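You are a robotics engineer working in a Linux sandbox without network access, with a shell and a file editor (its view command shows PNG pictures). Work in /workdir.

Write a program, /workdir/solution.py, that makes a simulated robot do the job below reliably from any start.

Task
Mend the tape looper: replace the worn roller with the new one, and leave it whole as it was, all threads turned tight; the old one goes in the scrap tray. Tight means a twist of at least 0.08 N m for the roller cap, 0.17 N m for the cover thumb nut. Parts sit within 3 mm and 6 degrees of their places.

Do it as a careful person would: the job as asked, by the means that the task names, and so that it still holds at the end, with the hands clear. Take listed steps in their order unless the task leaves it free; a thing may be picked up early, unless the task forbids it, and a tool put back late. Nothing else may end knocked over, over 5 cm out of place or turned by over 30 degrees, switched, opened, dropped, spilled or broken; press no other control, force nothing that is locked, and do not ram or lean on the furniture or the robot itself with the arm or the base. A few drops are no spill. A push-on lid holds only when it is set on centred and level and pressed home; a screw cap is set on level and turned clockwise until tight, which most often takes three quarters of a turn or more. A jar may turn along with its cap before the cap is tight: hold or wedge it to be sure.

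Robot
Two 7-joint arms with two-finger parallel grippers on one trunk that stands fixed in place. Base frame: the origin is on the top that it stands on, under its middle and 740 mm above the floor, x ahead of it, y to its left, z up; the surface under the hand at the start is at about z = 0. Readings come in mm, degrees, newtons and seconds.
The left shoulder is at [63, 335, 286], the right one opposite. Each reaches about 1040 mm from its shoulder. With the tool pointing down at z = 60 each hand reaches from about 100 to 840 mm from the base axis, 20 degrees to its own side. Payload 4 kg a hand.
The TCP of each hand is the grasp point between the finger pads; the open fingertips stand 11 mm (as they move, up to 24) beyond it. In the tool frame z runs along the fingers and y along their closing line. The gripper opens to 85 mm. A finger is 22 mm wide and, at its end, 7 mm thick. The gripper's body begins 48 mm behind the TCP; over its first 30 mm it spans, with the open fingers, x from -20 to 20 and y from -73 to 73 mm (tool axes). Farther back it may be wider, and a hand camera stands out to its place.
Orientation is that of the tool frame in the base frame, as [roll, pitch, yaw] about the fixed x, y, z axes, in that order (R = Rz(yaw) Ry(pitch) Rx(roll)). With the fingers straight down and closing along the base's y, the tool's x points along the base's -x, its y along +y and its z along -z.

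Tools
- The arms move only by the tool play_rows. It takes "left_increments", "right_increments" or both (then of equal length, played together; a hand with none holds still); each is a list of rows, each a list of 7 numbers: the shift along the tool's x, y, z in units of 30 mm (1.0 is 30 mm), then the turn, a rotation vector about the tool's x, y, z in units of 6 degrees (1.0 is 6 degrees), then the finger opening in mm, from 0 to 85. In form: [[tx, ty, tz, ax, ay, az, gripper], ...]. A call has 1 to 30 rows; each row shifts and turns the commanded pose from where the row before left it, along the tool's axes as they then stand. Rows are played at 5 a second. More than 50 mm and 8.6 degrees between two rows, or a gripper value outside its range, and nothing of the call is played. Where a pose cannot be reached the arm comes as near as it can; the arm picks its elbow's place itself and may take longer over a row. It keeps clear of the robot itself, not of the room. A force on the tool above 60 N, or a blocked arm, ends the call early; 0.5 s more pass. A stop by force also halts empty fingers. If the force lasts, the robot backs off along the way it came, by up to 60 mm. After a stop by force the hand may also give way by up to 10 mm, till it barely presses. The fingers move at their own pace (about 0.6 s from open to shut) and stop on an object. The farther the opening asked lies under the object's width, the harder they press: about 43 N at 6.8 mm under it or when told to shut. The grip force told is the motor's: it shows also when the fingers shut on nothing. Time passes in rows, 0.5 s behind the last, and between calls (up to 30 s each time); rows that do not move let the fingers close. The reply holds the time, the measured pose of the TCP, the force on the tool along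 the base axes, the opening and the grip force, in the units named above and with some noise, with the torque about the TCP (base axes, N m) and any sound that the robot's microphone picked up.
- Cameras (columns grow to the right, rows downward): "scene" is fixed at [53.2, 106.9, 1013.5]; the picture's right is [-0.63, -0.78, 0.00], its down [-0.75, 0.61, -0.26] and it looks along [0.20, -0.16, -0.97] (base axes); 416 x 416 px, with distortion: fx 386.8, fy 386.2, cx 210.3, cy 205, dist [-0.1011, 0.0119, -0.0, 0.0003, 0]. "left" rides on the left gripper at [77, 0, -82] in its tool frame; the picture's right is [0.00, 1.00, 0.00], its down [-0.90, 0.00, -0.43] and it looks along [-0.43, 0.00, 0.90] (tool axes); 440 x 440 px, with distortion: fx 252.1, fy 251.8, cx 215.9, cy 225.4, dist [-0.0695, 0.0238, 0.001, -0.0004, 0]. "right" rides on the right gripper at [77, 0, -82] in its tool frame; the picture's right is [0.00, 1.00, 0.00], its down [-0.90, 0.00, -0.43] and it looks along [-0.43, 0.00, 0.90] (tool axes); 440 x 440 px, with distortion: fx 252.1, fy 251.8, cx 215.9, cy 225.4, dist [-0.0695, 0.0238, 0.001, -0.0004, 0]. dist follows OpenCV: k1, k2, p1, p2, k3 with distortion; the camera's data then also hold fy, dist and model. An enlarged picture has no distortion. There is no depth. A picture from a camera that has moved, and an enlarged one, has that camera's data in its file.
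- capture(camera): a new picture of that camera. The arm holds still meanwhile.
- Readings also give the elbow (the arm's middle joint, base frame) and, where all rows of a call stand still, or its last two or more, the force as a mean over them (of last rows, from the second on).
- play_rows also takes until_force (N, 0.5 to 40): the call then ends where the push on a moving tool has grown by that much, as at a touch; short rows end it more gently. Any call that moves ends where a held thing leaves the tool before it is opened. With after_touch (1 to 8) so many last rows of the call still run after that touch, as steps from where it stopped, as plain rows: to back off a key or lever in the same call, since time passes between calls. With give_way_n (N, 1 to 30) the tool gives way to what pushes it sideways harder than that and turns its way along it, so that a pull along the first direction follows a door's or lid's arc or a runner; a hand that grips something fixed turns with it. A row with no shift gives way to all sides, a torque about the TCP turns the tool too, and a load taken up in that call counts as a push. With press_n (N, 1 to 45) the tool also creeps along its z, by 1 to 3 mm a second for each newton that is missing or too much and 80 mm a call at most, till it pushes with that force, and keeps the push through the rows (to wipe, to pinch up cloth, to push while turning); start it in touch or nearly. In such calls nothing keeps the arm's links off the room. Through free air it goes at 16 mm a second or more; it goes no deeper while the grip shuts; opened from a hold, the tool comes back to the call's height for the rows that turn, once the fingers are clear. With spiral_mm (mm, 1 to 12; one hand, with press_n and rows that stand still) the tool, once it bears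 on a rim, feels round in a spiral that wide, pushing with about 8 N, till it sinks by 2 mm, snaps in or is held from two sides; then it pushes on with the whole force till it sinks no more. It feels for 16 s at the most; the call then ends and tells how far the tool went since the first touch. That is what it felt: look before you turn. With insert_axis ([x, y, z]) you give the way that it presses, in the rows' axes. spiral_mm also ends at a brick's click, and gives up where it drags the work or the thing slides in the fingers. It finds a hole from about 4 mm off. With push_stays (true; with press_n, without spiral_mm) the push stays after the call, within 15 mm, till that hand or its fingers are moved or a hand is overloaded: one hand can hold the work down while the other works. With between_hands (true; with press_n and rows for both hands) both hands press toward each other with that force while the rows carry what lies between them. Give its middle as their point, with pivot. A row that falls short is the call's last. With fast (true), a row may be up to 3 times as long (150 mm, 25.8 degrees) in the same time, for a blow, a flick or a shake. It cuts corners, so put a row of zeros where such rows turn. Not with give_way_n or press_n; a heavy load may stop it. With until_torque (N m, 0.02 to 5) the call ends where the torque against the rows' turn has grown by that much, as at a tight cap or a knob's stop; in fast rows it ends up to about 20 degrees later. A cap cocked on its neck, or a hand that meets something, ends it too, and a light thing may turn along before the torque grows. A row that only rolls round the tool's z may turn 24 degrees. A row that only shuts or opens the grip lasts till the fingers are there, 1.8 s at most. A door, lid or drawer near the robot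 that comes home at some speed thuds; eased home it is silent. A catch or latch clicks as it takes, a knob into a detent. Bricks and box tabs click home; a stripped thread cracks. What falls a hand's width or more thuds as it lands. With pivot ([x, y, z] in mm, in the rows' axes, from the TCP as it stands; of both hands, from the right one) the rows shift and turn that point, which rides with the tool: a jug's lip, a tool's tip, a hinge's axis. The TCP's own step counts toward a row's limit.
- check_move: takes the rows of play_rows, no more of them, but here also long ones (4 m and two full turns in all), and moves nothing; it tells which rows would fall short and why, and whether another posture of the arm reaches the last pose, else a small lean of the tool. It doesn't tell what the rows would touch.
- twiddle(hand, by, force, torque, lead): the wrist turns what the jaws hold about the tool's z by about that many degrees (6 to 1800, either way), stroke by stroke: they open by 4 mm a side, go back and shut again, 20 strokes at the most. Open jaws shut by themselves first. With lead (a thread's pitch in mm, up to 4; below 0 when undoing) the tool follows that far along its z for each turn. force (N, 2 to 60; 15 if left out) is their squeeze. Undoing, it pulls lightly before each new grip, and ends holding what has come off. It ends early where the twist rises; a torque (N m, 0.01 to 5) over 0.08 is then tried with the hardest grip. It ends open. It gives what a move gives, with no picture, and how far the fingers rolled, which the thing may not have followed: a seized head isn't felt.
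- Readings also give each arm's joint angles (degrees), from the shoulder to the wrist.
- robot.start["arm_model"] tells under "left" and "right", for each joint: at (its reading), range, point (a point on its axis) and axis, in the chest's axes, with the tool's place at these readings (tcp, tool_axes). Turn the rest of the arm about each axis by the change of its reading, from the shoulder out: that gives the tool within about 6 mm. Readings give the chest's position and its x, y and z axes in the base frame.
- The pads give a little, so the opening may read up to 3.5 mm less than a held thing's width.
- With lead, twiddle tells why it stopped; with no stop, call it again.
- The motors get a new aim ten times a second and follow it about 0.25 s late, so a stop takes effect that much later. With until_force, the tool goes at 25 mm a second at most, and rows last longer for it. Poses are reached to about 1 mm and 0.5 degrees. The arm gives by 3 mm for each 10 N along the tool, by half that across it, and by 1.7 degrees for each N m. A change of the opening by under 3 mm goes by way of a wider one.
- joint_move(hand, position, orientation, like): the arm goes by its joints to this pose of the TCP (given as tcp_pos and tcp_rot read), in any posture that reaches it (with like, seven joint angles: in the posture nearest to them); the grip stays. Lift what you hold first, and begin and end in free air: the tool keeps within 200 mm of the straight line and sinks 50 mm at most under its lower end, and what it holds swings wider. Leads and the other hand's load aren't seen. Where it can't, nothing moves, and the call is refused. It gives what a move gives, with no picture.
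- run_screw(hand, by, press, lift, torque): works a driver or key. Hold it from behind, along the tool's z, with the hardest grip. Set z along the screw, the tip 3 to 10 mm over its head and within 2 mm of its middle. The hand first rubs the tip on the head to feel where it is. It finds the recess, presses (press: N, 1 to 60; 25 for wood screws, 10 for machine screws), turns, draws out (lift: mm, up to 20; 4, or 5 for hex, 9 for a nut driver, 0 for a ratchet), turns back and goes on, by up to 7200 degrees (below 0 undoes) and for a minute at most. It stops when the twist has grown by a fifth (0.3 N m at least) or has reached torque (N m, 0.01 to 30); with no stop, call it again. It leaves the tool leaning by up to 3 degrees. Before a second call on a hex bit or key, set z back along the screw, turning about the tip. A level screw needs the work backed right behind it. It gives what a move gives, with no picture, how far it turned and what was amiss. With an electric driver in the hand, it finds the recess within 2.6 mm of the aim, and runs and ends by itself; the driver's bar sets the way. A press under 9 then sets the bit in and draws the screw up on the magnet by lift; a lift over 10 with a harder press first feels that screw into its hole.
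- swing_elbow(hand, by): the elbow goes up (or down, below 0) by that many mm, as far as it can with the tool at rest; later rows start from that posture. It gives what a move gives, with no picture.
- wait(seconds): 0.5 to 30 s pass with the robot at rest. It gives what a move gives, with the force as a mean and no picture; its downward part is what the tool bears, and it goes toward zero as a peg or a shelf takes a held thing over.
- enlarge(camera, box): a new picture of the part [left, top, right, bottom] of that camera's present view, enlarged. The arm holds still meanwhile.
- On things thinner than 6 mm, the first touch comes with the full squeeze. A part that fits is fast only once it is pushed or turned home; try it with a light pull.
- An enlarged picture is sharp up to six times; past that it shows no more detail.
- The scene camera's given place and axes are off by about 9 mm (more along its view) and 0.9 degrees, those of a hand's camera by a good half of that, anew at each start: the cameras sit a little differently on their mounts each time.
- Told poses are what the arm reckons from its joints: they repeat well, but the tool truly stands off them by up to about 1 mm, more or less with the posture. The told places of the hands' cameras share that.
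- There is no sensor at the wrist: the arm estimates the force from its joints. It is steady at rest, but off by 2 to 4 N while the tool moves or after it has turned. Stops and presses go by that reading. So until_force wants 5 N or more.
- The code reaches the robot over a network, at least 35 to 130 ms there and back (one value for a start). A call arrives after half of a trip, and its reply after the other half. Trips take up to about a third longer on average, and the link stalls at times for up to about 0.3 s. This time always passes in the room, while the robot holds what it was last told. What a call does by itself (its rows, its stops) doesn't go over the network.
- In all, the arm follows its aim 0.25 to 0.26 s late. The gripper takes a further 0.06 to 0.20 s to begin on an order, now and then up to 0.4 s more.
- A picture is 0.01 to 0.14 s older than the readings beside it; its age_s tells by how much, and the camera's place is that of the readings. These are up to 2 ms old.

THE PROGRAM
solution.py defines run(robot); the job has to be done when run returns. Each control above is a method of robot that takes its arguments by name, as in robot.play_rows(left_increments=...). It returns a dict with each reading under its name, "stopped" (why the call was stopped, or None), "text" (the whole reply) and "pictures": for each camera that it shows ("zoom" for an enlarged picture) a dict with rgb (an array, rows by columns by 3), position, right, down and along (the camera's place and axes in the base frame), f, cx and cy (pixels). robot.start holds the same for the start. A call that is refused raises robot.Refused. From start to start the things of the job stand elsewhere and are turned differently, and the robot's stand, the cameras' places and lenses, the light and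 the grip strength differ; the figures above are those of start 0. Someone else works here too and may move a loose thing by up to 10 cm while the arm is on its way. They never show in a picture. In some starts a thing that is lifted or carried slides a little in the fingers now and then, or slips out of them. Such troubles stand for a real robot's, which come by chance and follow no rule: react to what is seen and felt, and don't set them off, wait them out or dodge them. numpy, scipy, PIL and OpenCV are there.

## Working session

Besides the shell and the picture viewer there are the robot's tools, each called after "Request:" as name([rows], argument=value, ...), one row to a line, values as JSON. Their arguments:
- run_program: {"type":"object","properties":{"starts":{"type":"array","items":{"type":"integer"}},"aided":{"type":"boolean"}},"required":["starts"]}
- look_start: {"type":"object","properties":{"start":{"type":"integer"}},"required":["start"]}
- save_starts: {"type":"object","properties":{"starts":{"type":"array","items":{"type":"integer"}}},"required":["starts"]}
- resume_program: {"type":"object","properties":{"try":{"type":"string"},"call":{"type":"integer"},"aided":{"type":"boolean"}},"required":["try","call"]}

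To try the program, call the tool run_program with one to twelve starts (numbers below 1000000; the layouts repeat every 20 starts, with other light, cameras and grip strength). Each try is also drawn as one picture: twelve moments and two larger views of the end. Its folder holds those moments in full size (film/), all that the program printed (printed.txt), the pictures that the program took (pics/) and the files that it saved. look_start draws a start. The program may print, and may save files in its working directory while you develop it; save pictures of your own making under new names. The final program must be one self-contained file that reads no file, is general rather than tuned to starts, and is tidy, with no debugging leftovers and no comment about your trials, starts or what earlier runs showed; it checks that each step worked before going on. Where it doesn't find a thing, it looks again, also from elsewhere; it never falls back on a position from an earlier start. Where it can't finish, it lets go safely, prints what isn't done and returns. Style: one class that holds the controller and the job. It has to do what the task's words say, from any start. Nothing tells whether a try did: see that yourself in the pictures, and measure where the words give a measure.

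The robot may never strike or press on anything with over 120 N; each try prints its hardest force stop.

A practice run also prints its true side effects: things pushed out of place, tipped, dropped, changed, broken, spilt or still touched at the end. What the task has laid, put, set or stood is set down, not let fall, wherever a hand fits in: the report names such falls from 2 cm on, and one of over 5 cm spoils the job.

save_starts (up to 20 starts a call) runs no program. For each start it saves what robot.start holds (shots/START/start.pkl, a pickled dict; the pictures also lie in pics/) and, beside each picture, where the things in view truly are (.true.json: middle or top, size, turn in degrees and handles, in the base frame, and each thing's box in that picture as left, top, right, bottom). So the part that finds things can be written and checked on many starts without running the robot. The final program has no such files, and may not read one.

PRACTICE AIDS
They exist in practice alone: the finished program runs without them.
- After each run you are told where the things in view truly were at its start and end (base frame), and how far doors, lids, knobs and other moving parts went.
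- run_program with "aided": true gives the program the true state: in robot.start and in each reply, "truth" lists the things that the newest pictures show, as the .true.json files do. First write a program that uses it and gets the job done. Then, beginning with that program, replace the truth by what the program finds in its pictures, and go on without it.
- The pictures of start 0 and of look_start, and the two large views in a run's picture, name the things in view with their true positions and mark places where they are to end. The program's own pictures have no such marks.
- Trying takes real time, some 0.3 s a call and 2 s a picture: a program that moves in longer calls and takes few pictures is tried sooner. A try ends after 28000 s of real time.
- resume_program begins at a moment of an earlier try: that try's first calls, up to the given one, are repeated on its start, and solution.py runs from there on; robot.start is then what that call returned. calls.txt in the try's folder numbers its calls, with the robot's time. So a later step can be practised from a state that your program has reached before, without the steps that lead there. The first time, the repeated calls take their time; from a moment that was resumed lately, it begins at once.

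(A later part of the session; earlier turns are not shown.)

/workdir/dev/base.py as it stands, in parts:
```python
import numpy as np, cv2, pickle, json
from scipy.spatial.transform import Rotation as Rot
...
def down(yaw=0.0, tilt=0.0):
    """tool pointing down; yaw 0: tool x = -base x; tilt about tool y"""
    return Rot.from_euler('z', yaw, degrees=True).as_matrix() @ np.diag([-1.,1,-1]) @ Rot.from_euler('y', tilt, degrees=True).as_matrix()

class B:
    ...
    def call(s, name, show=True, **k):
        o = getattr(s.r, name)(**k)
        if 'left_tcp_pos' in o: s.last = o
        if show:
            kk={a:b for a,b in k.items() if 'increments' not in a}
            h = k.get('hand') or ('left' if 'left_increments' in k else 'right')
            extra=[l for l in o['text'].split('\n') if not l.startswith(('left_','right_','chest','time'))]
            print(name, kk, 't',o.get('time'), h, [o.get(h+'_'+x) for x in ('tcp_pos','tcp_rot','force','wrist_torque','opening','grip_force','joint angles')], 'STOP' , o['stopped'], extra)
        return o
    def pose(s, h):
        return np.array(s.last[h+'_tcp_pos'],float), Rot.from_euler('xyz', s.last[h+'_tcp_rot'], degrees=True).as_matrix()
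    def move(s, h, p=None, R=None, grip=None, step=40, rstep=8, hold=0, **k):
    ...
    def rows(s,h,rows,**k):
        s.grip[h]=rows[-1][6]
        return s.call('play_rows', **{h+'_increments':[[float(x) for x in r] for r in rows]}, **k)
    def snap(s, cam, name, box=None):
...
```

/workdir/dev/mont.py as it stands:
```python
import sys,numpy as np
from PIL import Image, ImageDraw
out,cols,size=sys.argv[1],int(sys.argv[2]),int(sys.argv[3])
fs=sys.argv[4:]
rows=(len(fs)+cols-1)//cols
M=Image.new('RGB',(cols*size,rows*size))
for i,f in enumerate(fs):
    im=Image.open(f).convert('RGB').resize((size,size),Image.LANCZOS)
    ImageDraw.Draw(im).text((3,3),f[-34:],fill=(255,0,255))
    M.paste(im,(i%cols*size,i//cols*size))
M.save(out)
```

```bash
cd /workdir/runs/003*; cat printed.txt; ls
```

```text
play_rows {} t 1.6 left [[349.5, 399.9, 349.9], [-179.9, 0.3, 180.0], [1.2, 0.0, 1.7], [0.04, 0.19, 0.1], 85.1, 0.1, [-86.3, 28.3, -106.1, 99.0, 27.1, 89.2, 157.9]] STOP None ["left joints allow a turn about the tool's z of: [50.0, -360.0]"]
play_rows {} t 4.5 right [[399.8, -199.8, 149.9], [179.9, -0.2, 90.0], [-2.5, -0.8, 2.2], [0.09, -0.58, -0.34], 85.1, 0.1, [8.4, 20.6, -15.7, 115.1, 7.5, 45.0, 61.6]] STOP None ["right joints allow a turn about the tool's z of: [320.0, -180.0]"]
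play_rows {} t 6.4 right [[399.5, -200.7, 43.0], [-179.8, 0.2, 90.1], [-3.6, 0.4, 2.8], [-0.09, -0.6, -0.34], 85.1, 0.1, [12.9, 34.1, -10.7, 121.2, 14.1, 26.1, 55.6]] STOP None ["right joints allow a turn about the tool's z of: [310.0, -170.0]"]
play_rows {'until_force': 6} t 10.8 right [[399.4, -201.3, 19.7], [-179.9, 0.2, 90.1], [-0.2, -1.6, -0.5], [0.2, -0.07, -0.1], 85.1, 1.1, [14.1, 37.4, -9.1, 122.0, 15.4, 21.9, 54.5]] STOP stopped in row 19 (right hand): the force on the tool changed by as much as was asked; the commanded pose now lies on the row's line, as far along as the tool got ["right joints allow a turn about the tool's z of: [310.0, -170.0]", "stopped in row 19 (right hand): the force on the tool changed by as much as was asked; the commanded pose now lies on the row's line, as far along as the tool got"]
wait {'seconds': 0.5} t 11.8 right [[399.5, -201.3, 19.7], [-179.9, 0.2, 90.1], [-0.4, -1.5, -0.7], [0.2, -0.07, -0.1], 85.1, 0.3, [14.0, 37.4, -9.1, 122.0, 15.4, 21.9, 54.5]] STOP None []
play_rows {} t 13.4 right [[399.8, -200.2, 41.8], [179.7, -0.2, 90.1], [0.9, -1.0, -1.3], [0.18, -0.02, -0.16], 60.4, 0.1, [12.7, 34.1, -10.9, 121.8, 14.4, 24.8, 55.3]] STOP None ["right joints allow a turn about the tool's z of: [310.0, -170.0]"]
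play_rows {'until_force': 6} t 16.4 right [[400.1, -199.6, 27.9], [179.8, -0.2, 90.1], [-1.8, 0.1, 1.2], [0.01, -0.11, 0.23], 60.4, 0.1, [13.4, 36.1, -10.0, 122.1, 15.2, 22.6, 54.6]] STOP stopped in row 12 (right hand): the force on the tool changed by as much as was asked; the commanded pose now lies on the row's line, as far along as the tool got ["right joints allow a turn about the tool's z of: [310.0, -170.0]", "stopped in row 12 (right hand): the force on the tool changed by as much as was asked; the commanded pose now lies on the row's line, as far along as the tool got"]
wait {'seconds': 0.5} t 17.5 right [[400.1, -199.7, 28.0], [179.7, -0.2, 90.1], [-1.9, 0.4, 0.9], [-0.08, -0.07, 0.22], 60.4, 0.5, [13.4, 36.1, -10.0, 122.2, 15.2, 22.5, 54.6]] STOP None []
play_rows {} t 19.0 right [[400.5, -199.8, 41.4], [-179.8, 0.3, 89.6], [-1.7, -0.5, 0.0], [0.13, -0.15, 0.04], 45.2, 0.1, [13.0, 34.5, -10.8, 121.0, 14.4, 26.1, 54.7]] STOP None ["right joints allow a turn about the tool's z of: [310.0, -170.0]"]
play_rows {'until_force': 6} t 21.7 right [[400.0, -200.4, 30.7], [-179.9, 0.3, 89.9], [0.5, 0.7, 0.4], [-0.25, 0.04, 0.11], 45.2, 0.2, [13.5, 35.9, -10.1, 121.6, 15.2, 23.9, 54.3]] STOP stopped in row 11 (right hand): the force on the tool changed by as much as was asked; the commanded pose now lies on the row's line, as far along as the tool got ["right joints allow a turn about the tool's z of: [310.0, -170.0]", "stopped in row 11 (right hand): the force on the tool changed by as much as was asked; the commanded pose now lies on the row's line, as far along as the tool got"]
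wait {'seconds': 0.5} t 22.8 right [[400.2, -200.2, 30.7], [-179.9, 0.3, 89.9], [0.8, 0.6, 0.4], [-0.25, 0.1, 0.12], 45.2, 0.0, [13.5, 35.9, -10.1, 121.5, 15.2, 23.9, 54.3]] STOP None []
play_rows {} t 24.3 right [[399.4, -200.0, 42.0], [-179.9, -0.2, 89.9], [2.6, -0.1, 1.5], [0.0, 0.32, 0.05], 33.3, 0.0, [12.2, 34.3, -11.5, 121.4, 14.4, 25.5, 55.2]] STOP None ["right joints allow a turn about the tool's z of: [310.0, -170.0]"]
play_rows {'until_force': 6} t 26.8 right [[400.0, -199.7, 32.1], [-179.9, -0.2, 89.9], [-0.6, 0.6, 1.8], [-0.23, -0.04, 0.04], 33.3, 0.1, [12.7, 35.7, -10.8, 121.7, 15.0, 23.9, 54.7]] STOP stopped in row 10 (right hand): the force on the tool changed by as much as was asked; the commanded pose now lies on the row's line, as far along as the tool got ["right joints allow a turn about the tool's z of: [310.0, -170.0]", "stopped in row 10 (right hand): the force on the tool changed by as much as was asked; the commanded pose now lies on the row's line, as far along as the tool got"]
wait {'seconds': 0.5} t 27.8 right [[400.2, -199.8, 32.1], [-179.9, -0.2, 89.9], [-0.6, 0.2, 1.6], [-0.19, -0.05, -0.02], 33.3, 0.0, [12.7, 35.7, -10.8, 121.6, 15.0, 23.9, 54.7]] STOP None []
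play_rows {} t 29.4 right [[400.1, -200.5, 41.9], [-180.0, 0.1, 90.2], [-2.2, -0.4, -1.9], [0.0, -0.17, 0.05], 25.1, 0.1, [12.5, 34.2, -11.2, 121.4, 14.9, 25.6, 54.9]] STOP None ["right joints allow a turn about the tool's z of: [310.0, -170.0]"]
play_rows {'until_force': 6} t 31.6 right [[399.5, -200.3, 33.1], [-180.0, 0.1, 90.2], [0.3, 0.7, 3.1], [-0.11, -0.14, 0.0], 25.1, 0.1, [13.0, 35.5, -10.6, 121.8, 15.4, 23.9, 54.4]] STOP stopped in row 9 (right hand): the force on the tool changed by as much as was asked; the commanded pose now lies on the row's line, as far along as the tool got ["right joints allow a turn about the tool's z of: [310.0, -170.0]", "stopped in row 9 (right hand): the force on the tool changed by as much as was asked; the commanded pose now lies on the row's line, as far along as the tool got"]
wait {'seconds': 0.5} t 32.7 right [[399.5, -200.4, 33.1], [-180.0, 0.1, 90.2], [0.1, 0.6, 2.6], [-0.13, -0.14, 0.04], 25.1, 0.2, [13.0, 35.5, -10.6, 121.8, 15.4, 23.9, 54.4]] STOP None []
play_rows {} t 34.2 right [[400.5, -199.7, 41.6], [-180.0, 0.1, 90.2], [0.1, 1.3, 1.3], [-0.3, -0.15, 0.07], 15.2, 0.0, [12.5, 34.4, -11.3, 121.3, 14.9, 25.6, 54.7]] STOP None ["right joints allow a turn about the tool's z of: [310.0, -170.0]"]
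play_rows {'until_force': 6} t 36.7 right [[400.4, -199.4, 33.1], [180.0, 0.0, 89.7], [1.5, 0.3, 0.3], [0.06, 0.23, -0.1], 15.2, 0.1, [13.1, 35.5, -10.6, 121.5, 15.3, 24.2, 54.0]] STOP stopped in row 9 (right hand): the force on the tool changed by as much as was asked; the commanded pose now lies on the row's line, as far along as the tool got ["right joints allow a turn about the tool's z of: [310.0, -170.0]", "stopped in row 9 (right hand): the force on the tool changed by as much as was asked; the commanded pose now lies on the row's line, as far along as the tool got"]
wait {'seconds': 0.5} t 37.7 right [[400.4, -199.5, 33.1], [180.0, 0.0, 89.7], [1.7, 0.0, -0.1], [0.13, 0.3, -0.1], 15.2, 0.1, [13.1, 35.5, -10.6, 121.6, 15.3, 24.1, 54.0]] STOP None []
play_rows {} t 39.2 right [[400.1, -200.6, 41.4], [-180.0, 0.1, 90.2], [-0.1, 0.8, 0.7], [-0.02, 0.0, -0.19], 0.0, 25.9, [12.3, 34.4, -11.4, 121.4, 15.1, 25.6, 54.7]] STOP None ["right joints allow a turn about the tool's z of: [310.0, -170.0]"]
play_rows {'until_force': 6} t 41.6 right [[399.5, -200.3, 32.9], [-179.9, 0.1, 90.2], [0.3, 0.2, 0.3], [0.0, 0.19, 0.12], 0.0, 26.1, [12.8, 35.6, -10.8, 121.7, 15.6, 24.1, 54.3]] STOP stopped in row 9 (right hand): the force on the tool changed by as much as was asked; the commanded pose now lies on the row's line, as far along as the tool got ["right joints allow a turn about the tool's z of: [310.0, -170.0]", "stopped in row 9 (right hand): the force on the tool changed by as much as was asked; the commanded pose now lies on the row's line, as far along as the tool got"]
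wait {'seconds': 0.5} t 42.6 right [[399.7, -200.4, 32.9], [-180.0, 0.1, 90.2], [0.4, -0.3, 0.0], [0.07, 0.17, 0.11], 0.0, 26.2, [12.8, 35.6, -10.8, 121.7, 15.6, 24.1, 54.3]] STOP None []
play_rows {} t 44.2 right [[399.7, -200.4, 199.7], [180.0, -0.1, 89.7], [0.6, -0.5, -2.4], [0.12, 0.17, 0.02], 44.9, 0.1, [5.2, 16.1, -19.3, 110.2, 6.4, 54.6, 62.2]] STOP None ["right joints allow a turn about the tool's z of: [320.0, -180.0]"]
play_rows {} t 46.1 right [[270.1, -55.6, 169.8], [179.9, 0.2, 90.1], [0.5, -1.0, -1.1], [0.22, 0.12, 0.04], 44.9, 0.1, [32.2, 17.7, -25.4, 116.0, 10.3, 48.5, 26.7]] STOP None ["right joints allow a turn about the tool's z of: [290.0, -220.0]"]
play_rows {} t 48.4 right [[270.2, -54.8, 128.9], [-180.0, -0.3, 90.1], [0.7, -0.4, -0.7], [-0.02, 0.16, 0.16], 44.9, 0.2, [33.9, 22.3, -23.7, 119.6, 13.4, 40.3, 23.8]] STOP None ["right joints allow a turn about the tool's z of: [280.0, -210.0]"]
play_rows {} t 50.2 right [[269.7, -54.7, 129.1], [-180.0, -0.3, 90.1], [0.1, -0.5, -0.8], [-0.03, 0.16, 0.27], 24.8, 9.0, [33.9, 22.3, -23.7, 119.6, 13.4, 40.4, 23.8]] STOP None ["right joints allow a turn about the tool's z of: [280.0, -210.0]"]
twiddle {'hand': 'right', 'by': -720, 'lead': -1, 'force': 25} t 110.2 right [[269.8, -55.2, 131.7], [-179.4, -0.2, -90.9], [8.4, 0.6, -5.0], [-0.02, 1.67, 0.72], 38.0, 0.0, [4.4, 44.7, -76.4, 118.6, 52.0, 61.4, 161.9]] STOP None ['fingers rolled: -720.0', 'strokes: 5']
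time: 110.2
left_tcp_pos: [349.8, 399.7, 349.8]
left_tcp_rot: [180.0, 0.0, -180.0]
left_force: [-0.5, -0.6, 0.4]
left_mean force: [-0.65, -0.22, 0.67]
left_wrist_torque: [-0.02, 0.07, 0.0]
left_opening: 85.1
left_grip_force: 0.1
left_joint angles: [-85.7, 28.2, -105.7, 98.9, 27.1, 89.5, 157.8]
left_elbow: [61.1, 524.1, 658.9]
right_tcp_pos: [269.8, -55.2, 131.7]
right_tcp_rot: [-179.4, -0.2, -90.9]
right_force: [8.4, 0.6, -5.0]
right_mean force: [8.27, 0.65, -4.97]
right_wrist_torque: [-0.02, 1.67, 0.72]
right_opening: 38.0
right_grip_force: 0.0
right_joint angles: [4.4, 44.7, -76.4, 118.6, 52.0, 61.4, 161.9]
right_elbow: [351.9, -317.9, 589.1]
chest position: [0.1, 0.1, 285.6]
chest axes: [[1.0, 0.0, 0.0], [0.0, 1.0, 0.0], [0.0, 0.0, 1.0]]
fingers rolled: -720.0
strokes: 5
[{'name': 'cover thumb nut', 'centre': [270.0, 102.0, 110.0], 'size': [25.0, 25.0, 16.0], 'yaw': -90.0, 'tilt': 0, 'foot_top_z': [102.0, 118.0]}, {'name': 'cover thumb nut', 'centre': [270.0, -55.0, 112.0], 'size': [25.0, 25.0, 16.0], 'yaw': -91.0, 'tilt': 0, 'foot_top_z': [104.0, 120.0]}]
twiddle {'hand': 'right', 'by': -720, 'lead': -1, 'force': 25} t 179.6 right [[270.1, -54.8, 133.7], [-179.9, 0.0, -91.1], [8.4, -1.1, -5.0], [0.19, 1.49, 0.77], 38.0, 0.1, [3.5, 45.8, -78.0, 118.2, 52.3, 62.6, 161.6]] STOP None ['fingers rolled: -720.0', 'strokes: 5']
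time: 179.6
left_tcp_pos: [349.8, 399.7, 349.8]
left_tcp_rot: [180.0, 0.0, -180.0]
left_force: [-0.3, -0.2, 1.4]
left_mean force: [-0.42, -0.39, 1.14]
left_wrist_torque: [-0.08, 0.05, -0.04]
left_opening: 85.1
left_grip_force: 0.1
left_joint angles: [-85.7, 28.3, -105.7, 98.9, 27.1, 89.5, 157.7]
left_elbow: [61.1, 524.1, 658.9]
right_tcp_pos: [270.1, -54.8, 133.7]
right_tcp_rot: [-179.9, 0.0, -91.1]
right_force: [8.4, -1.1, -5.0]
right_mean force: [8.36, -1.0, -4.77]
right_wrist_torque: [0.19, 1.49, 0.77]
right_opening: 38.0
right_grip_force: 0.1
right_joint angles: [3.5, 45.8, -78.0, 118.2, 52.3, 62.6, 161.6]
right_elbow: [356.9, -321.9, 584.0]
chest position: [0.1, 0.1, 285.6]
chest axes: [[1.0, 0.0, 0.0], [0.0, 1.0, 0.0], [0.0, 0.0, 1.0]]
fingers rolled: -720.0
strokes: 5
[{'name': 'cover thumb nut', 'centre': [270.0, 102.0, 110.0], 'size': [25.0, 25.0, 16.0], 'yaw': -90.0, 'tilt': 0, 'foot_top_z': [102.0, 118.0]}, {'name': 'cover thumb nut', 'centre': [270.0, -55.0, 114.0], 'size': [25.0, 25.0, 16.0], 'yaw': -92.0, 'tilt': 0, 'foot_top_z': [106.0, 122.0]}]
twiddle {'hand': 'right', 'by': -720, 'lead': -1, 'force': 25} t 249.0 right [[269.7, -55.4, 136.8], [-179.4, 0.0, -91.2], [7.9, -1.3, -5.0], [0.32, 1.5, 0.72], 38.0, 0.0, [3.0, 47.5, -81.0, 118.4, 54.1, 65.2, 159.0]] STOP None ['fingers rolled: -720.0', 'strokes: 5']
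time: 249.0
left_tcp_pos: [349.8, 399.7, 349.8]
left_tcp_rot: [180.0, 0.0, -180.0]
left_force: [-0.3, 0.6, 0.8]
left_mean force: [-0.41, 0.57, 1.01]
left_wrist_torque: [-0.2, 0.12, 0.08]
left_opening: 85.1
left_grip_force: 0.0
left_joint angles: [-85.7, 28.3, -105.7, 98.9, 27.2, 89.5, 157.7]
left_elbow: [60.9, 525.1, 659.0]
right_tcp_pos: [269.7, -55.4, 136.8]
right_tcp_rot: [-179.4, 0.0, -91.2]
right_force: [7.9, -1.3, -5.0]
right_mean force: [8.03, -1.15, -5.12]
right_wrist_torque: [0.32, 1.5, 0.72]
right_opening: 38.0
right_grip_force: 0.0
right_joint angles: [3.0, 47.5, -81.0, 118.4, 54.1, 65.2, 159.0]
right_elbow: [366.0, -325.1, 574.9]
chest position: [0.1, 0.1, 285.6]
chest axes: [[1.0, 0.0, 0.0], [0.0, 1.0, 0.0], [0.0, 0.0, 1.0]]
fingers rolled: -720.0
strokes: 5
[{'name': 'cover thumb nut', 'centre': [270.0, 102.0, 110.0], 'size': [25.0, 25.0, 16.0], 'yaw': -90.0, 'tilt': 0, 'foot_top_z': [102.0, 118.0]}, {'name': 'cover thumb nut', 'centre': [270.0, -55.0, 116.0], 'size': [25.0, 25.0, 16.0], 'yaw': -93.0, 'tilt': 0, 'foot_top_z': [108.0, 124.0]}]
twiddle {'hand': 'right', 'by': -720, 'lead': -1, 'force': 25} t 268.5 right [[269.9, -55.7, 141.5], [-179.2, -0.2, -71.2], [8.9, -0.8, -6.5], [0.14, 1.69, 0.85], 24.8, 35.6, [2.4, 55.4, -90.0, 118.2, 59.4, 74.7, 172.5]] STOP it has come off its thread and is still held ['fingers rolled: -200.0', 'strokes: 2', 'stopped: it has come off its thread and is still held']
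time: 268.5
left_tcp_pos: [349.8, 399.7, 349.8]
left_tcp_rot: [180.0, 0.0, -180.0]
left_force: [-0.2, 1.0, 1.3]
left_wrist_torque: [-0.16, 0.1, 0.14]
left_opening: 85.1
left_grip_force: 0.0
left_joint angles: [-85.6, 28.3, -105.7, 98.9, 27.2, 89.5, 157.6]
left_elbow: [60.9, 525.1, 659.0]
right_tcp_pos: [269.9, -55.7, 141.5]
right_tcp_rot: [-179.2, -0.2, -71.2]
right_force: [8.9, -0.8, -6.5]
right_wrist_torque: [0.14, 1.69, 0.85]
right_opening: 24.8
right_grip_force: 35.6
right_joint angles: [2.4, 55.4, -90.0, 118.2, 59.4, 74.7, 172.5]
right_elbow: [403.1, -327.9, 529.9]
chest position: [0.1, 0.1, 285.6]
chest axes: [[1.0, 0.0, 0.0], [0.0, 1.0, 0.0], [0.0, 0.0, 1.0]]
fingers rolled: -200.0
strokes: 2
stopped: it has come off its thread and is still held
[{'name': 'cover thumb nut', 'centre': [270.0, 102.0, 110.0], 'size': [25.0, 25.0, 16.0], 'yaw': -90.0, 'tilt': 0, 'foot_top_z': [102.0, 118.0]}, {'name': 'cover thumb nut', 'centre': [270.0, -56.0, 121.0], 'size': [25.0, 25.0, 16.0], 'yaw': 107.0, 'tilt': 1, 'foot_top_z': [112.0, 129.0]}]
play_rows {'until_force': 10} t 270.3 right [[268.0, -55.9, 145.9], [-179.4, -0.4, -47.2], [0.8, -0.6, 0.0], [0.17, 0.07, 0.06], 24.8, 9.1, [14.2, 87.8, -122.4, 118.3, 71.8, 117.4, 175.3]] STOP None ['right hand out of reach, approached as far as the arm can: row 4 (row 4: joint 6, 7 at its end (1 is at the shoulder); short by 2.0 mm and 7.0 degrees)', "right joints allow a turn about the tool's z of: [360.0, 0.0]"]
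a0.pkl
a0.png
a0z.pkl
a0z.png
a1.pkl
a1.png
a2.pkl
a2.png
a2z.pkl
a2z.png
a3_0.pkl
a3_0.png
a3_1.pkl
a3_1.png
a3_2.pkl
a3_2.png
a3_3.pkl
a3_3.png
a4.pkl
a4.png
a4z.pkl
a4z.png
calls.txt
film
film.png
pics
printed.txt
solution.py
```

```bash
cd /workdir/runs/003*; ls -l --time-style=full-iso solution.py printed.txt pics/000_left.png; python3 /workdir/dev/mont.py /tmp/m.png 3 480 a0.png a0z.png a2.png a2z.png a3_3.png a4z.png
```

```text
-rw-r--r-- 1 agent agent 244116 1970-01-01 00:00:00.000000000 +0000 pics/000_left.png
-rw-r--r-- 1 agent agent  14488 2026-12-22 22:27:42.425110920 +0000 printed.txt
-rw-r--r-- 1 agent agent   4439 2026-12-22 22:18:14.757093002 +0000 solution.py
```

View /tmp/m.png

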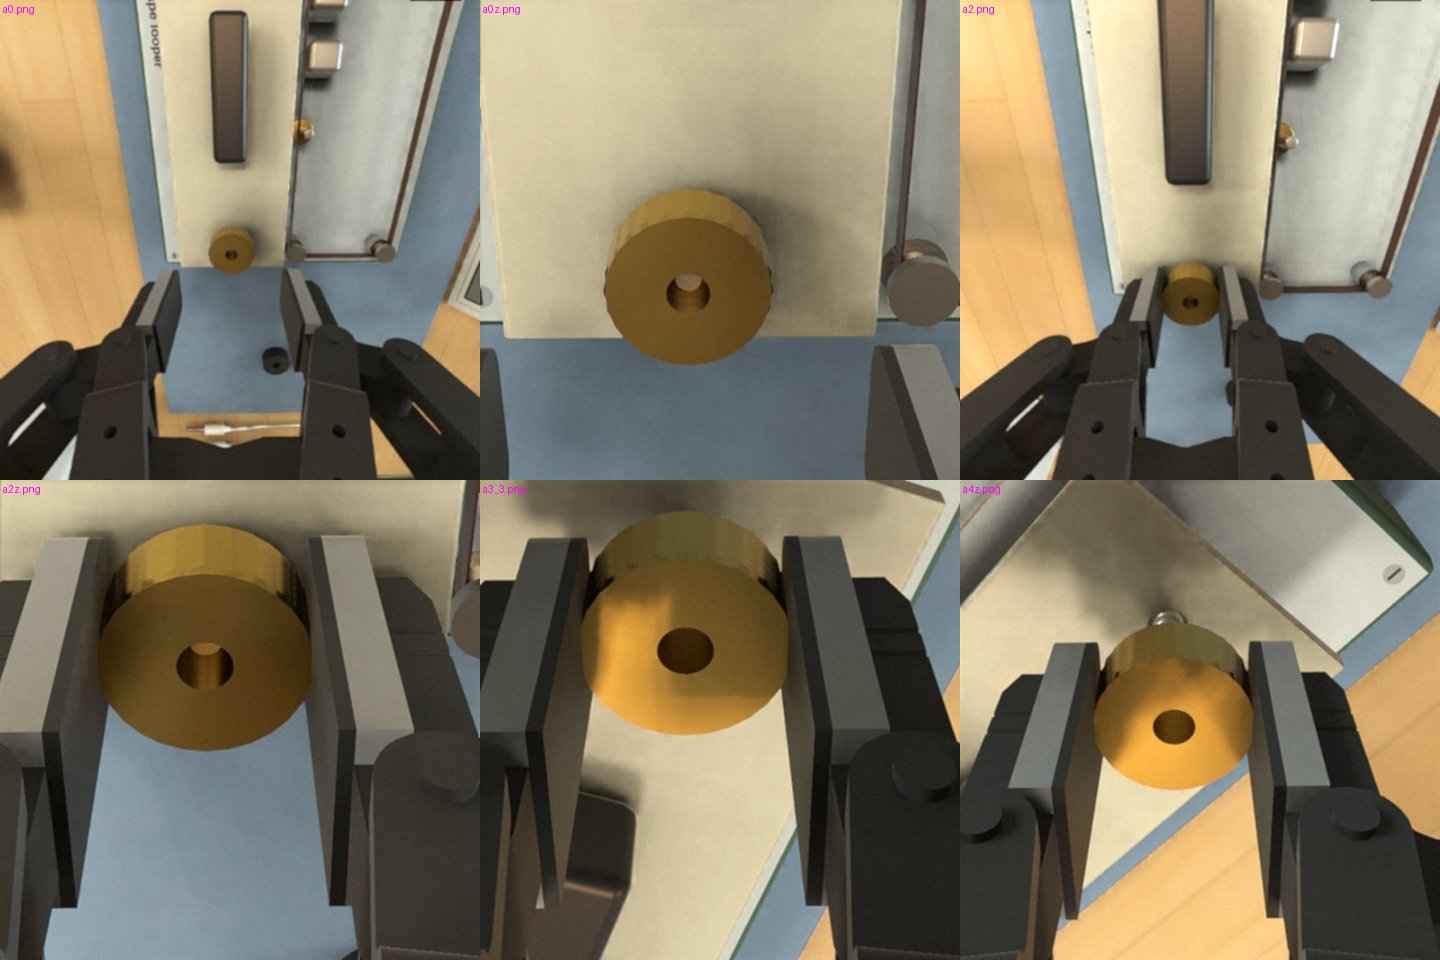

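```bash
cd /workdir; python3 - <<'E'
s=open('dev/base.py').read()
a=s.index("            extra=[");b=s.index("        return o\n    def pose")
s=s[:a]+'''            extra=[l[:150] for l in o['text'].split('\\n') if not l.startswith(('left_','right_','chest','time','stopped','left joints','right joints'))]
            p,R=s.pose(h); yaw=np.degrees(np.arctan2(-R[1,0],-R[0,0]))
            print(s.n,name[:4], ' '.join(f'{a}={b}' for a,b in kk.items() if a!='hand'), 't',o.get('time'),'w%.0f'%(time.time()-s.t0), h[0], p, 'yaw%.1f'%yaw,np.round(np.degrees(R[:2,2]),1),'F',o[h+'_force'],'Tz',o[h+'_wrist_torque'][2],'g',o[h+'_opening'],o[h+'_grip_force'],'J7',o[h+'_joint angles'][6], (o['stopped'] or '')[:90], *extra)
'''+s[b:]
s=s.replace("import numpy","import time, numpy").replace("s.n=0;","s.n=0; s.t0=time.time();").replace("        o = getattr(s.r, name)(**k)\n","        o = getattr(s.r, name)(**k); s.n+=1\n")
open('dev/base.py','w').write(s)
E
cat dev/base.py > solution.py; cat >> solution.py <<'E'
def T(pic,name): return [t for t in pic['truth'] if name in t['name'] and 'centre' in t]
def run(robot):
    b=B(robot); H='right'
    nuts=sorted([t['centre'] for t in T(robot.start,'nut')],key=lambda c:c[1])
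    b.move('left',[350,420,350])
    x,y,_=nuts[0]
    b.move(H,[x,y,200],down(-90),grip=34)
    print('tiny corrections')
    for i in range(3): b.move(H,[x,y,200],down(-90))
    j=b.last['right_joint angles'][6]
    try: b.rows(H,[[0,0,0.003,0,0,4,34]]*2)
    except robot.Refused as e: print('refused',e)
    try: b.rows(H,[[0,0,0.0,0,0,8,34]]*2,fast=True)
    except robot.Refused as e: print('refused',e)
    j=b.last['right_joint angles'][6]
    n=int(np.ceil((j+160)/24)); b.rows(H,[[0,0,0,0,0,(j+160)/n/6,34]]*n)
    p,R=b.pose(H); yaw=np.degrees(np.arctan2(-R[1,0],-R[0,0]))
    b.move(H,[x,y,129],down(yaw),step=20)
    b.move(H,[x,y,129],down(yaw),step=20)
    for k in range(9):
        g=17 if k==0 else 20
        b.rows(H,[[0]*6+[g]]+[[0,0,0,0,0,-3.99,g]]*13,**({'fast':True} if k==2 else {}))
        if k>=5:
            z=b.pose(H)[0][2]
            o=b.rows(H,[[0,0,-2/30,0,0,0,g]]*3,until_force=7)
            if not o['stopped']: break
            b.rows(H,[[0,0,(b.pose(H)[0][2]-z)/30,0,0,0,g]])
        b.rows(H,[[0]*6+[31]]+[[0,0,-.867/30,0,0,0,31]]+[[0,0,0,0,0,3.99,31]]*13,**({'fast':True} if k==2 else {}))
        if k in(0,4): print(T(b.snap(H,f'k{k}',[160,230,280,350]),'nut'))
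    b.move(H,b.pose(H)[0]+[0,0,30]); print(T(b.snap(H,'k9',[140,190,300,350]),'nut'))
E
```

```text
(no output)
```

Request:
run_program(starts=[1,3,8], aided=true)

```text
start 1: the program ran to its end; ended at 97 s after 34 calls; force stops 0; side effects: tl nut2 is still touched; picture: runs/004_start1/film.png
truly, at the start (base frame, mm): new roller middle [320.0, -253.0, 17.0], turned 24.0 degrees; roller cover middle [270.0, 23.0, 109.0], turned -90.0 degrees; cover thumb nut middle [270.0, 102.0, 110.0], turned -90.0 degrees; cover thumb nut middle [270.0, -55.0, 110.0], turned -90.0 degrees; scrap tray top [405.0, 300.0, 13.0], turned -90.0 degrees; tape looper leaflet middle [613.0, 30.0, 133.0], turned -90.0 degrees; scrap tray middle [405.0, 300.0, 20.0], turned -90.0 degrees; tape looper middle [310.0, 30.0, 61.0], turned -90.0 degrees; repair project board middle [340.0, 30.0, 5.0], turned -90.0 degrees
truly, at the end (base frame, mm): new roller middle [320.0, -253.0, 17.0], turned 24.0 degrees; roller cover middle [271.0, 23.0, 109.0], turned -90.0 degrees; cover thumb nut middle [270.0, 102.0, 110.0], turned -90.0 degrees; cover thumb nut middle [269.0, -55.0, 152.0], turned -153.0 degrees; scrap tray top [405.0, 300.0, 13.0], turned -90.0 degrees; tape looper middle [311.0, 30.0, 61.0], turned -90.0 degrees; repair project board middle [340.0, 30.0, 5.0], turned -90.0 degrees; tape looper leaflet middle [613.0, 30.0, 133.0], turned -90.0 degrees; scrap tray middle [405.0, 300.0, 20.0], turned -90.0 degrees
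z -0.33 g 30.7 0.1 J7 -97.5 
17 play  t 48.6 w153 r [271.5 -55.7 131.2] yaw21.1 [0.2 0.1] F [0.4, -3.7, 0.5] Tz 0.07 g 24.8 14.6 J7 86.6 
18 play  t 54.0 w165 r [270.7 -54.3 132.9] yaw69.6 [ 0.4 -0.1] F [-2.8, -0.3, 2.2] Tz -0.36 g 30.7 0.0 J7 -97.4 
19 play  t 58.7 w186 r [271.9 -55.6 132.9] yaw20.9 [0.4 0.3] F [2.2, -4.1, 0.8] Tz -0.09 g 24.1 13.7 J7 86.1 
20 play  t 64.3 w197 r [270.  -54.4 133.6] yaw69.5 [-0.1  0.1] F [-1.7, -0.8, 2.4] Tz -0.36 g 30.7 0.1 J7 -98.2 
[{'name': 'cover thumb nut', 'centre': [270.0, 101.0, 110.0], 'size': [25.0, 25.0, 16.0], 'yaw': -90.0, 'tilt': 0, 'foot_top_z': [102.0, 118.0]}, {'name': 'cover thumb nut', 'centre': [271.0, -56.0, 114.0], 'size': [25.0, 25.0, 16.0], 'yaw': 6.0, 'tilt': 0, 'foot_top_z': [106.0, 122.0]}]
22 play  t 69.2 w219 r [271.3 -55.6 133.2] yaw21.1 [0.2 0.2] F [0.0, -3.6, -0.1] Tz -0.02 g 24.4 13.5 J7 83.4 
23 play until_force=7 t 70.5 w225 r [271.3 -55.5 133.2] yaw21.0 [0.2 0.2] F [-0.1, -4.7, -0.2] Tz 0.02 g 24.4 13.9 J7 83.5 stopped in row 3 (right hand): the force on the tool changed by as much as was asked; the 
24 play  t 71.2 w229 r [271.3 -55.5 133.2] yaw21.0 [0.2 0.2] F [-0.1, -4.8, 0.1] Tz 0.03 g 24.4 13.8 J7 83.5 
25 play  t 76.8 w240 r [270.2 -54.3 134.3] yaw69.5 [ 0.2 -0.1] F [-3.6, -0.5, 2.0] Tz -0.37 g 31.7 0.1 J7 -96.9 
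26 play  t 81.7 w260 r [271.6 -55.4 133.7] yaw21.0 [ 0.1 -0.1] F [0.1, -5.0, -0.8] Tz 0.09 g 24.8 15.3 J7 83.5 
27 play until_force=7 t 83.0 w263 r [271.6 -55.4 133.7] yaw21.1 [0.2 0.1] F [0.6, -2.2, 0.2] Tz -0.07 g 24.8 15.8 J7 83.6 stopped in row 3 (right hand): the force on the tool changed by as much as was asked; the 
28 play  t 83.7 w266 r [271.5 -55.4 133.6] yaw21.0 [ 0.3 -0.1] F [3.4, -3.5, 0.0] Tz -0.02 g 24.8 15.3 J7 83.4 
29 play  t 89.3 w273 r [270.3 -53.8 134.8] yaw69.4 [ 0.3 -0.1] F [-2.2, 0.1, 2.1] Tz -0.43 g 30.7 0.0 J7 -97.2 
30 play  t 94.7 w288 r [272.  -54.9 136.2] yaw21.0 [0.1 0.1] F [0.3, -2.9, 0.4] Tz -0.09 g 24.8 14.4 J7 83.9 
31 play until_force=7 t 95.8 w291 r [269.9 -53.9 140.7] yaw20.8 [-0.2  0.2] F [0.1, -0.2, -0.2] Tz -0.05 g 24.8 14.7 J7 84.0 
32 play  t 96.5 w293 r [269.9 -55.  170.8] yaw20.8 [-0.3  0.1] F [0.0, -1.6, -1.1] Tz 0.11 g 24.8 14.7 J7 86.5 
[{'name': 'cover thumb nut', 'centre': [270.0, 102.0, 110.0], 'size': [25.0, 25.0, 16.0], 'yaw': -90.0, 'tilt': 0, 'foot_top_z': [102.0, 118.0]}, {'name': 'cover thumb nut', 'centre': [269.0, -55.0, 152.0], 'size': [25.0, 25.0, 16.0], 'yaw': -153.0, 'tilt': 0, 'foot_top_z': [144.0, 160.0]}]

start 3: the program ran to its end; ended at 86 s after 30 calls; force stops 0; side effects: tl nut2 is still touched; picture: runs/004_start3/film.png
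truly, at the start (base frame, mm): new roller middle [139.0, -146.0, 17.0], turned 134.0 degrees; roller cover middle [220.0, 73.0, 109.0], turned -90.0 degrees; cover thumb nut middle [220.0, 152.0, 110.0], turned -90.0 degrees; cover thumb nut middle [220.0, -5.0, 110.0], turned -90.0 degrees; scrap tray top [355.0, 350.0, 13.0], turned -90.0 degrees; tape looper leaflet middle [563.0, 80.0, 133.0], turned -90.0 degrees; tape looper middle [260.0, 80.0, 61.0], turned -90.0 degrees; repair project board middle [290.0, 80.0, 5.0], turned -90.0 degrees; scrap tray middle [355.0, 350.0, 20.0], turned -90.0 degrees
truly, at the end (base frame, mm): new roller middle [139.0, -146.0, 17.0], turned 134.0 degrees; roller cover middle [220.0, 73.0, 109.0], turned -90.0 degrees; cover thumb nut middle [220.0, 152.0, 110.0], turned -90.0 degrees; cover thumb nut middle [219.0, -5.0, 152.0], turned -83.0 degrees; scrap tray top [355.0, 350.0, 13.0], turned -90.0 degrees; tape looper middle [260.0, 80.0, 61.0], turned -90.0 degrees; repair project board middle [290.0, 80.0, 5.0], turned -90.0 degrees; scrap tray middle [355.0, 350.0, 20.0], turned -90.0 degrees; tape looper leaflet middle [563.0, 80.0, 133.0], turned -90.0 degrees
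', 'centre': [220.0, -5.0, 111.0], 'size': [25.0, 25.0, 16.0], 'yaw': -143.0, 'tilt': 0, 'foot_top_z': [103.0, 119.0]}]
13 play  t 28.9 w85 r [220.1  -5.9 130.9] yaw20.8 [0.  0.4] F [-1.9, -3.1, 2.0] Tz -0.17 g 24.8 24.6 J7 73.0 
14 play  t 34.9 w98 r [219.4  -4.5 130.9] yaw69.3 [0.3 0.2] F [-0.2, -0.7, -0.2] Tz 0.23 g 30.9 0.0 J7 -123.0 
15 play fast=True t 39.9 w120 r [220.3  -5.8 131.8] yaw21.0 [0.1 0.4] F [-2.8, -3.3, 2.1] Tz -0.13 g 24.8 24.0 J7 76.9 
16 play fast=True t 45.5 w131 r [220.2  -5.1 132. ] yaw69.5 [0.3 0.3] F [-0.9, -1.9, -0.3] Tz 0.04 g 30.9 0.1 J7 -121.7 
17 play  t 50.5 w154 r [219.9  -5.8 132.6] yaw20.9 [0.3 0.3] F [-3.0, -3.6, 0.2] Tz -0.03 g 24.5 21.0 J7 73.5 
18 play  t 55.6 w164 r [220.1  -5.3 132.6] yaw69.2 [0.4 0.2] F [-1.7, -1.7, 0.0] Tz 0.17 g 31.6 0.1 J7 -121.2 
19 play  t 61.0 w186 r [220.1  -5.7 133.5] yaw20.7 [0.2 0.4] F [-1.2, -3.5, 1.0] Tz -0.22 g 24.8 21.8 J7 76.4 
20 play  t 66.6 w197 r [219.5  -4.8 133.8] yaw69.5 [0.3 0.2] F [-1.0, 0.5, -1.0] Tz 0.12 g 30.9 0.1 J7 -121.3 
[{'name': 'cover thumb nut', 'centre': [220.0, 152.0, 110.0], 'size': [25.0, 25.0, 16.0], 'yaw': -90.0, 'tilt': 0, 'foot_top_z': [102.0, 118.0]}, {'name': 'cover thumb nut', 'centre': [220.0, -5.0, 114.0], 'size': [25.0, 25.0, 16.0], 'yaw': 15.0, 'tilt': 0, 'foot_top_z': [106.0, 122.0]}]
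22 play  t 71.8 w219 r [219.9  -5.7 134.4] yaw21.1 [0.3 0.4] F [-2.1, -3.7, 1.6] Tz -0.01 g 24.8 25.3 J7 76.6 
23 play until_force=7 t 72.9 w224 r [219.9  -5.7 134.4] yaw21.2 [0.2 0.4] F [0.5, -1.7, 0.0] Tz 0.01 g 24.8 25.3 J7 76.8 stopped in row 3 (right hand): the force on the tool changed by as much as was asked; the 
24 play  t 73.7 w227 r [219.9  -5.7 134.4] yaw20.7 [0.2 0.3] F [0.4, -3.7, -0.2] Tz 0.02 g 24.8 25.4 J7 76.4 
25 play  t 78.9 w236 r [219.4  -4.7 135.2] yaw69.5 [0.3 0.4] F [0.9, -2.7, -1.1] Tz 0.06 g 30.9 0.1 J7 -121.5 
26 play  t 84.0 w258 r [220.2  -5.1 135.8] yaw20.9 [-0.   0.3] F [-0.2, -1.2, -0.3] Tz -0.02 g 24.5 25.3 J7 76.7 
27 play until_force=7 t 85.2 w262 r [220.   -5.1 141.1] yaw20.8 [-0.   0.3] F [-0.2, 0.0, -0.6] Tz -0.05 g 24.5 24.8 J7 77.2 
28 play  t 86.0 w263 r [219.9  -5.2 171.7] yaw20.8 [-0.   0.3] F [1.2, 0.7, 0.1] Tz -0.22 g 24.5 24.9 J7 79.7 
[{'name': 'cover thumb nut', 'centre': [220.0, 152.0, 110.0], 'size': [25.0, 25.0, 16.0], 'yaw': -90.0, 'tilt': 0, 'foot_top_z': [102.0, 118.0]}, {'name': 'cover thumb nut', 'centre': [219.0, -5.0, 152.0], 'size': [25.0, 25.0, 16.0], 'yaw': -83.0, 'tilt': 1, 'foot_top_z': [144.0, 160.0]}]

start 8: the program ran to its end; ended at 101 s after 34 calls; force stops 0; side effects: tl nut2 is still touched; picture: runs/004_start8/film.png
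truly, at the start (base frame, mm): new roller middle [170.0, -157.0, 15.0], turned -29.0 degrees; roller cover middle [270.0, -77.0, 109.0], turned -90.0 degrees; cover thumb nut middle [270.0, 2.0, 110.0], turned -90.0 degrees; cover thumb nut middle [270.0, -155.0, 110.0], turned -90.0 degrees; scrap tray top [405.0, 200.0, 13.0], turned -90.0 degrees; tape looper leaflet middle [613.0, -70.0, 133.0], turned -90.0 degrees; scrap tray middle [405.0, 200.0, 20.0], turned -90.0 degrees; tape looper middle [310.0, -70.0, 61.0], turned -90.0 degrees; repair project board middle [340.0, -70.0, 5.0], turned -90.0 degrees
truly, at the end (base frame, mm): new roller middle [170.0, -157.0, 15.0], turned -29.0 degrees; roller cover middle [270.0, -77.0, 109.0], turned -90.0 degrees; cover thumb nut middle [270.0, 2.0, 110.0], turned -90.0 degrees; cover thumb nut middle [269.0, -154.0, 152.0], turned -144.0 degrees; scrap tray top [405.0, 200.0, 13.0], turned -90.0 degrees; tape looper middle [310.0, -70.0, 61.0], turned -90.0 degrees; repair project board middle [340.0, -70.0, 5.0], turned -90.0 degrees; tape looper leaflet middle [613.0, -70.0, 133.0], turned -90.0 degrees; scrap tray middle [405.0, 200.0, 20.0], turned -90.0 degrees
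lay  t 52.3 w155 r [ 270.4 -155.4  131.9] yaw13.7 [0.2 0.4] F [-1.1, -0.4, -0.8] Tz 0.01 g 24.4 22.1 J7 90.9 
18 play  t 57.4 w166 r [ 270.2 -154.1  132.7] yaw62.4 [0.2 0.4] F [-0.1, -0.5, -1.4] Tz 0.29 g 31.6 0.1 J7 -91.0 
19 play  t 62.4 w187 r [ 270.7 -155.2  132.2] yaw13.8 [0.  0.2] F [1.4, -1.3, -2.2] Tz -0.08 g 24.4 21.8 J7 89.9 
20 play  t 67.8 w196 r [ 269.5 -154.2  133.9] yaw62.1 [0.1 0.3] F [-0.1, -0.3, -0.1] Tz 0.1 g 31.2 0.1 J7 -94.1 
[{'name': 'cover thumb nut', 'centre': [270.0, 2.0, 110.0], 'size': [25.0, 25.0, 16.0], 'yaw': -90.0, 'tilt': 0, 'foot_top_z': [102.0, 118.0]}, {'name': 'cover thumb nut', 'centre': [270.0, -155.0, 114.0], 'size': [25.0, 25.0, 16.0], 'yaw': 2.0, 'tilt': 0, 'foot_top_z': [106.0, 122.0]}]
22 play  t 73.0 w218 r [ 270.2 -155.3  134.5] yaw13.7 [0.  0.2] F [0.1, 0.5, -1.6] Tz -0.2 g 24.8 24.8 J7 92.6 
23 play until_force=7 t 74.2 w223 r [ 270.2 -155.3  134.5] yaw13.6 [0.1 0.2] F [-1.4, 0.3, -0.5] Tz 0.01 g 24.8 24.8 J7 92.5 stopped in row 3 (right hand): the force on the tool changed by as much as was asked; the 
24 play  t 75.0 w226 r [ 270.2 -155.3  134.5] yaw13.6 [0.1 0.2] F [-1.1, 0.1, -0.8] Tz 0.02 g 24.8 24.2 J7 92.5 
25 play  t 80.2 w236 r [ 269.7 -155.   135.4] yaw62.1 [0.2 0.4] F [-0.6, -0.6, 0.9] Tz 0.37 g 30.8 0.0 J7 -97.3 
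26 play  t 85.1 w257 r [ 270.6 -155.1  136.1] yaw13.7 [-0.   0.1] F [-2.8, -1.4, 0.8] Tz 0.17 g 24.4 23.3 J7 85.6 
27 play until_force=7 t 86.3 w261 r [ 270.6 -155.1  136.1] yaw13.4 [-0.1 -0. ] F [-0.6, 1.1, 0.2] Tz 0.01 g 24.4 23.7 J7 85.5 stopped in row 3 (right hand): the force on the tool changed by as much as was asked; the 
28 play  t 87.1 w264 r [ 270.6 -155.1  136.1] yaw13.4 [-0.1 -0. ] F [-0.7, 0.7, 0.1] Tz 0.03 g 24.4 23.5 J7 85.5 
29 play  t 92.4 w272 r [ 270.6 -154.9  136.5] yaw62.0 [0.3 0.3] F [0.7, 0.4, 0.5] Tz 0.17 g 31.6 0.1 J7 -99.6 
30 play  t 98.3 w289 r [ 270.6 -155.1  136.9] yaw13.4 [0.1 0.5] F [2.3, 0.6, -0.5] Tz -0.02 g 24.8 25.0 J7 91.9 
31 play until_force=7 t 100.2 w293 r [ 269.5 -155.5  142.7] yaw13.4 [-0.1  0.5] F [2.1, -0.5, -0.4] Tz -0.14 g 24.8 24.4 J7 92.7 
32 play  t 101.1 w295 r [ 270.1 -154.   173.2] yaw13.4 [-0.1  0.6] F [1.9, 0.5, -1.7] Tz -0.18 g 24.8 24.5 J7 96.3 
[{'name': 'cover thumb nut', 'centre': [270.0, 2.0, 110.0], 'size': [25.0, 25.0, 16.0], 'yaw': -90.0, 'tilt': 0, 'foot_top_z': [102.0, 118.0]}, {'name': 'cover thumb nut', 'centre': [269.0, -154.0, 152.0], 'size': [25.0, 25.0, 16.0], 'yaw': -144.0, 'tilt': 0, 'foot_top_z': [144.0, 160.0]}]
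```

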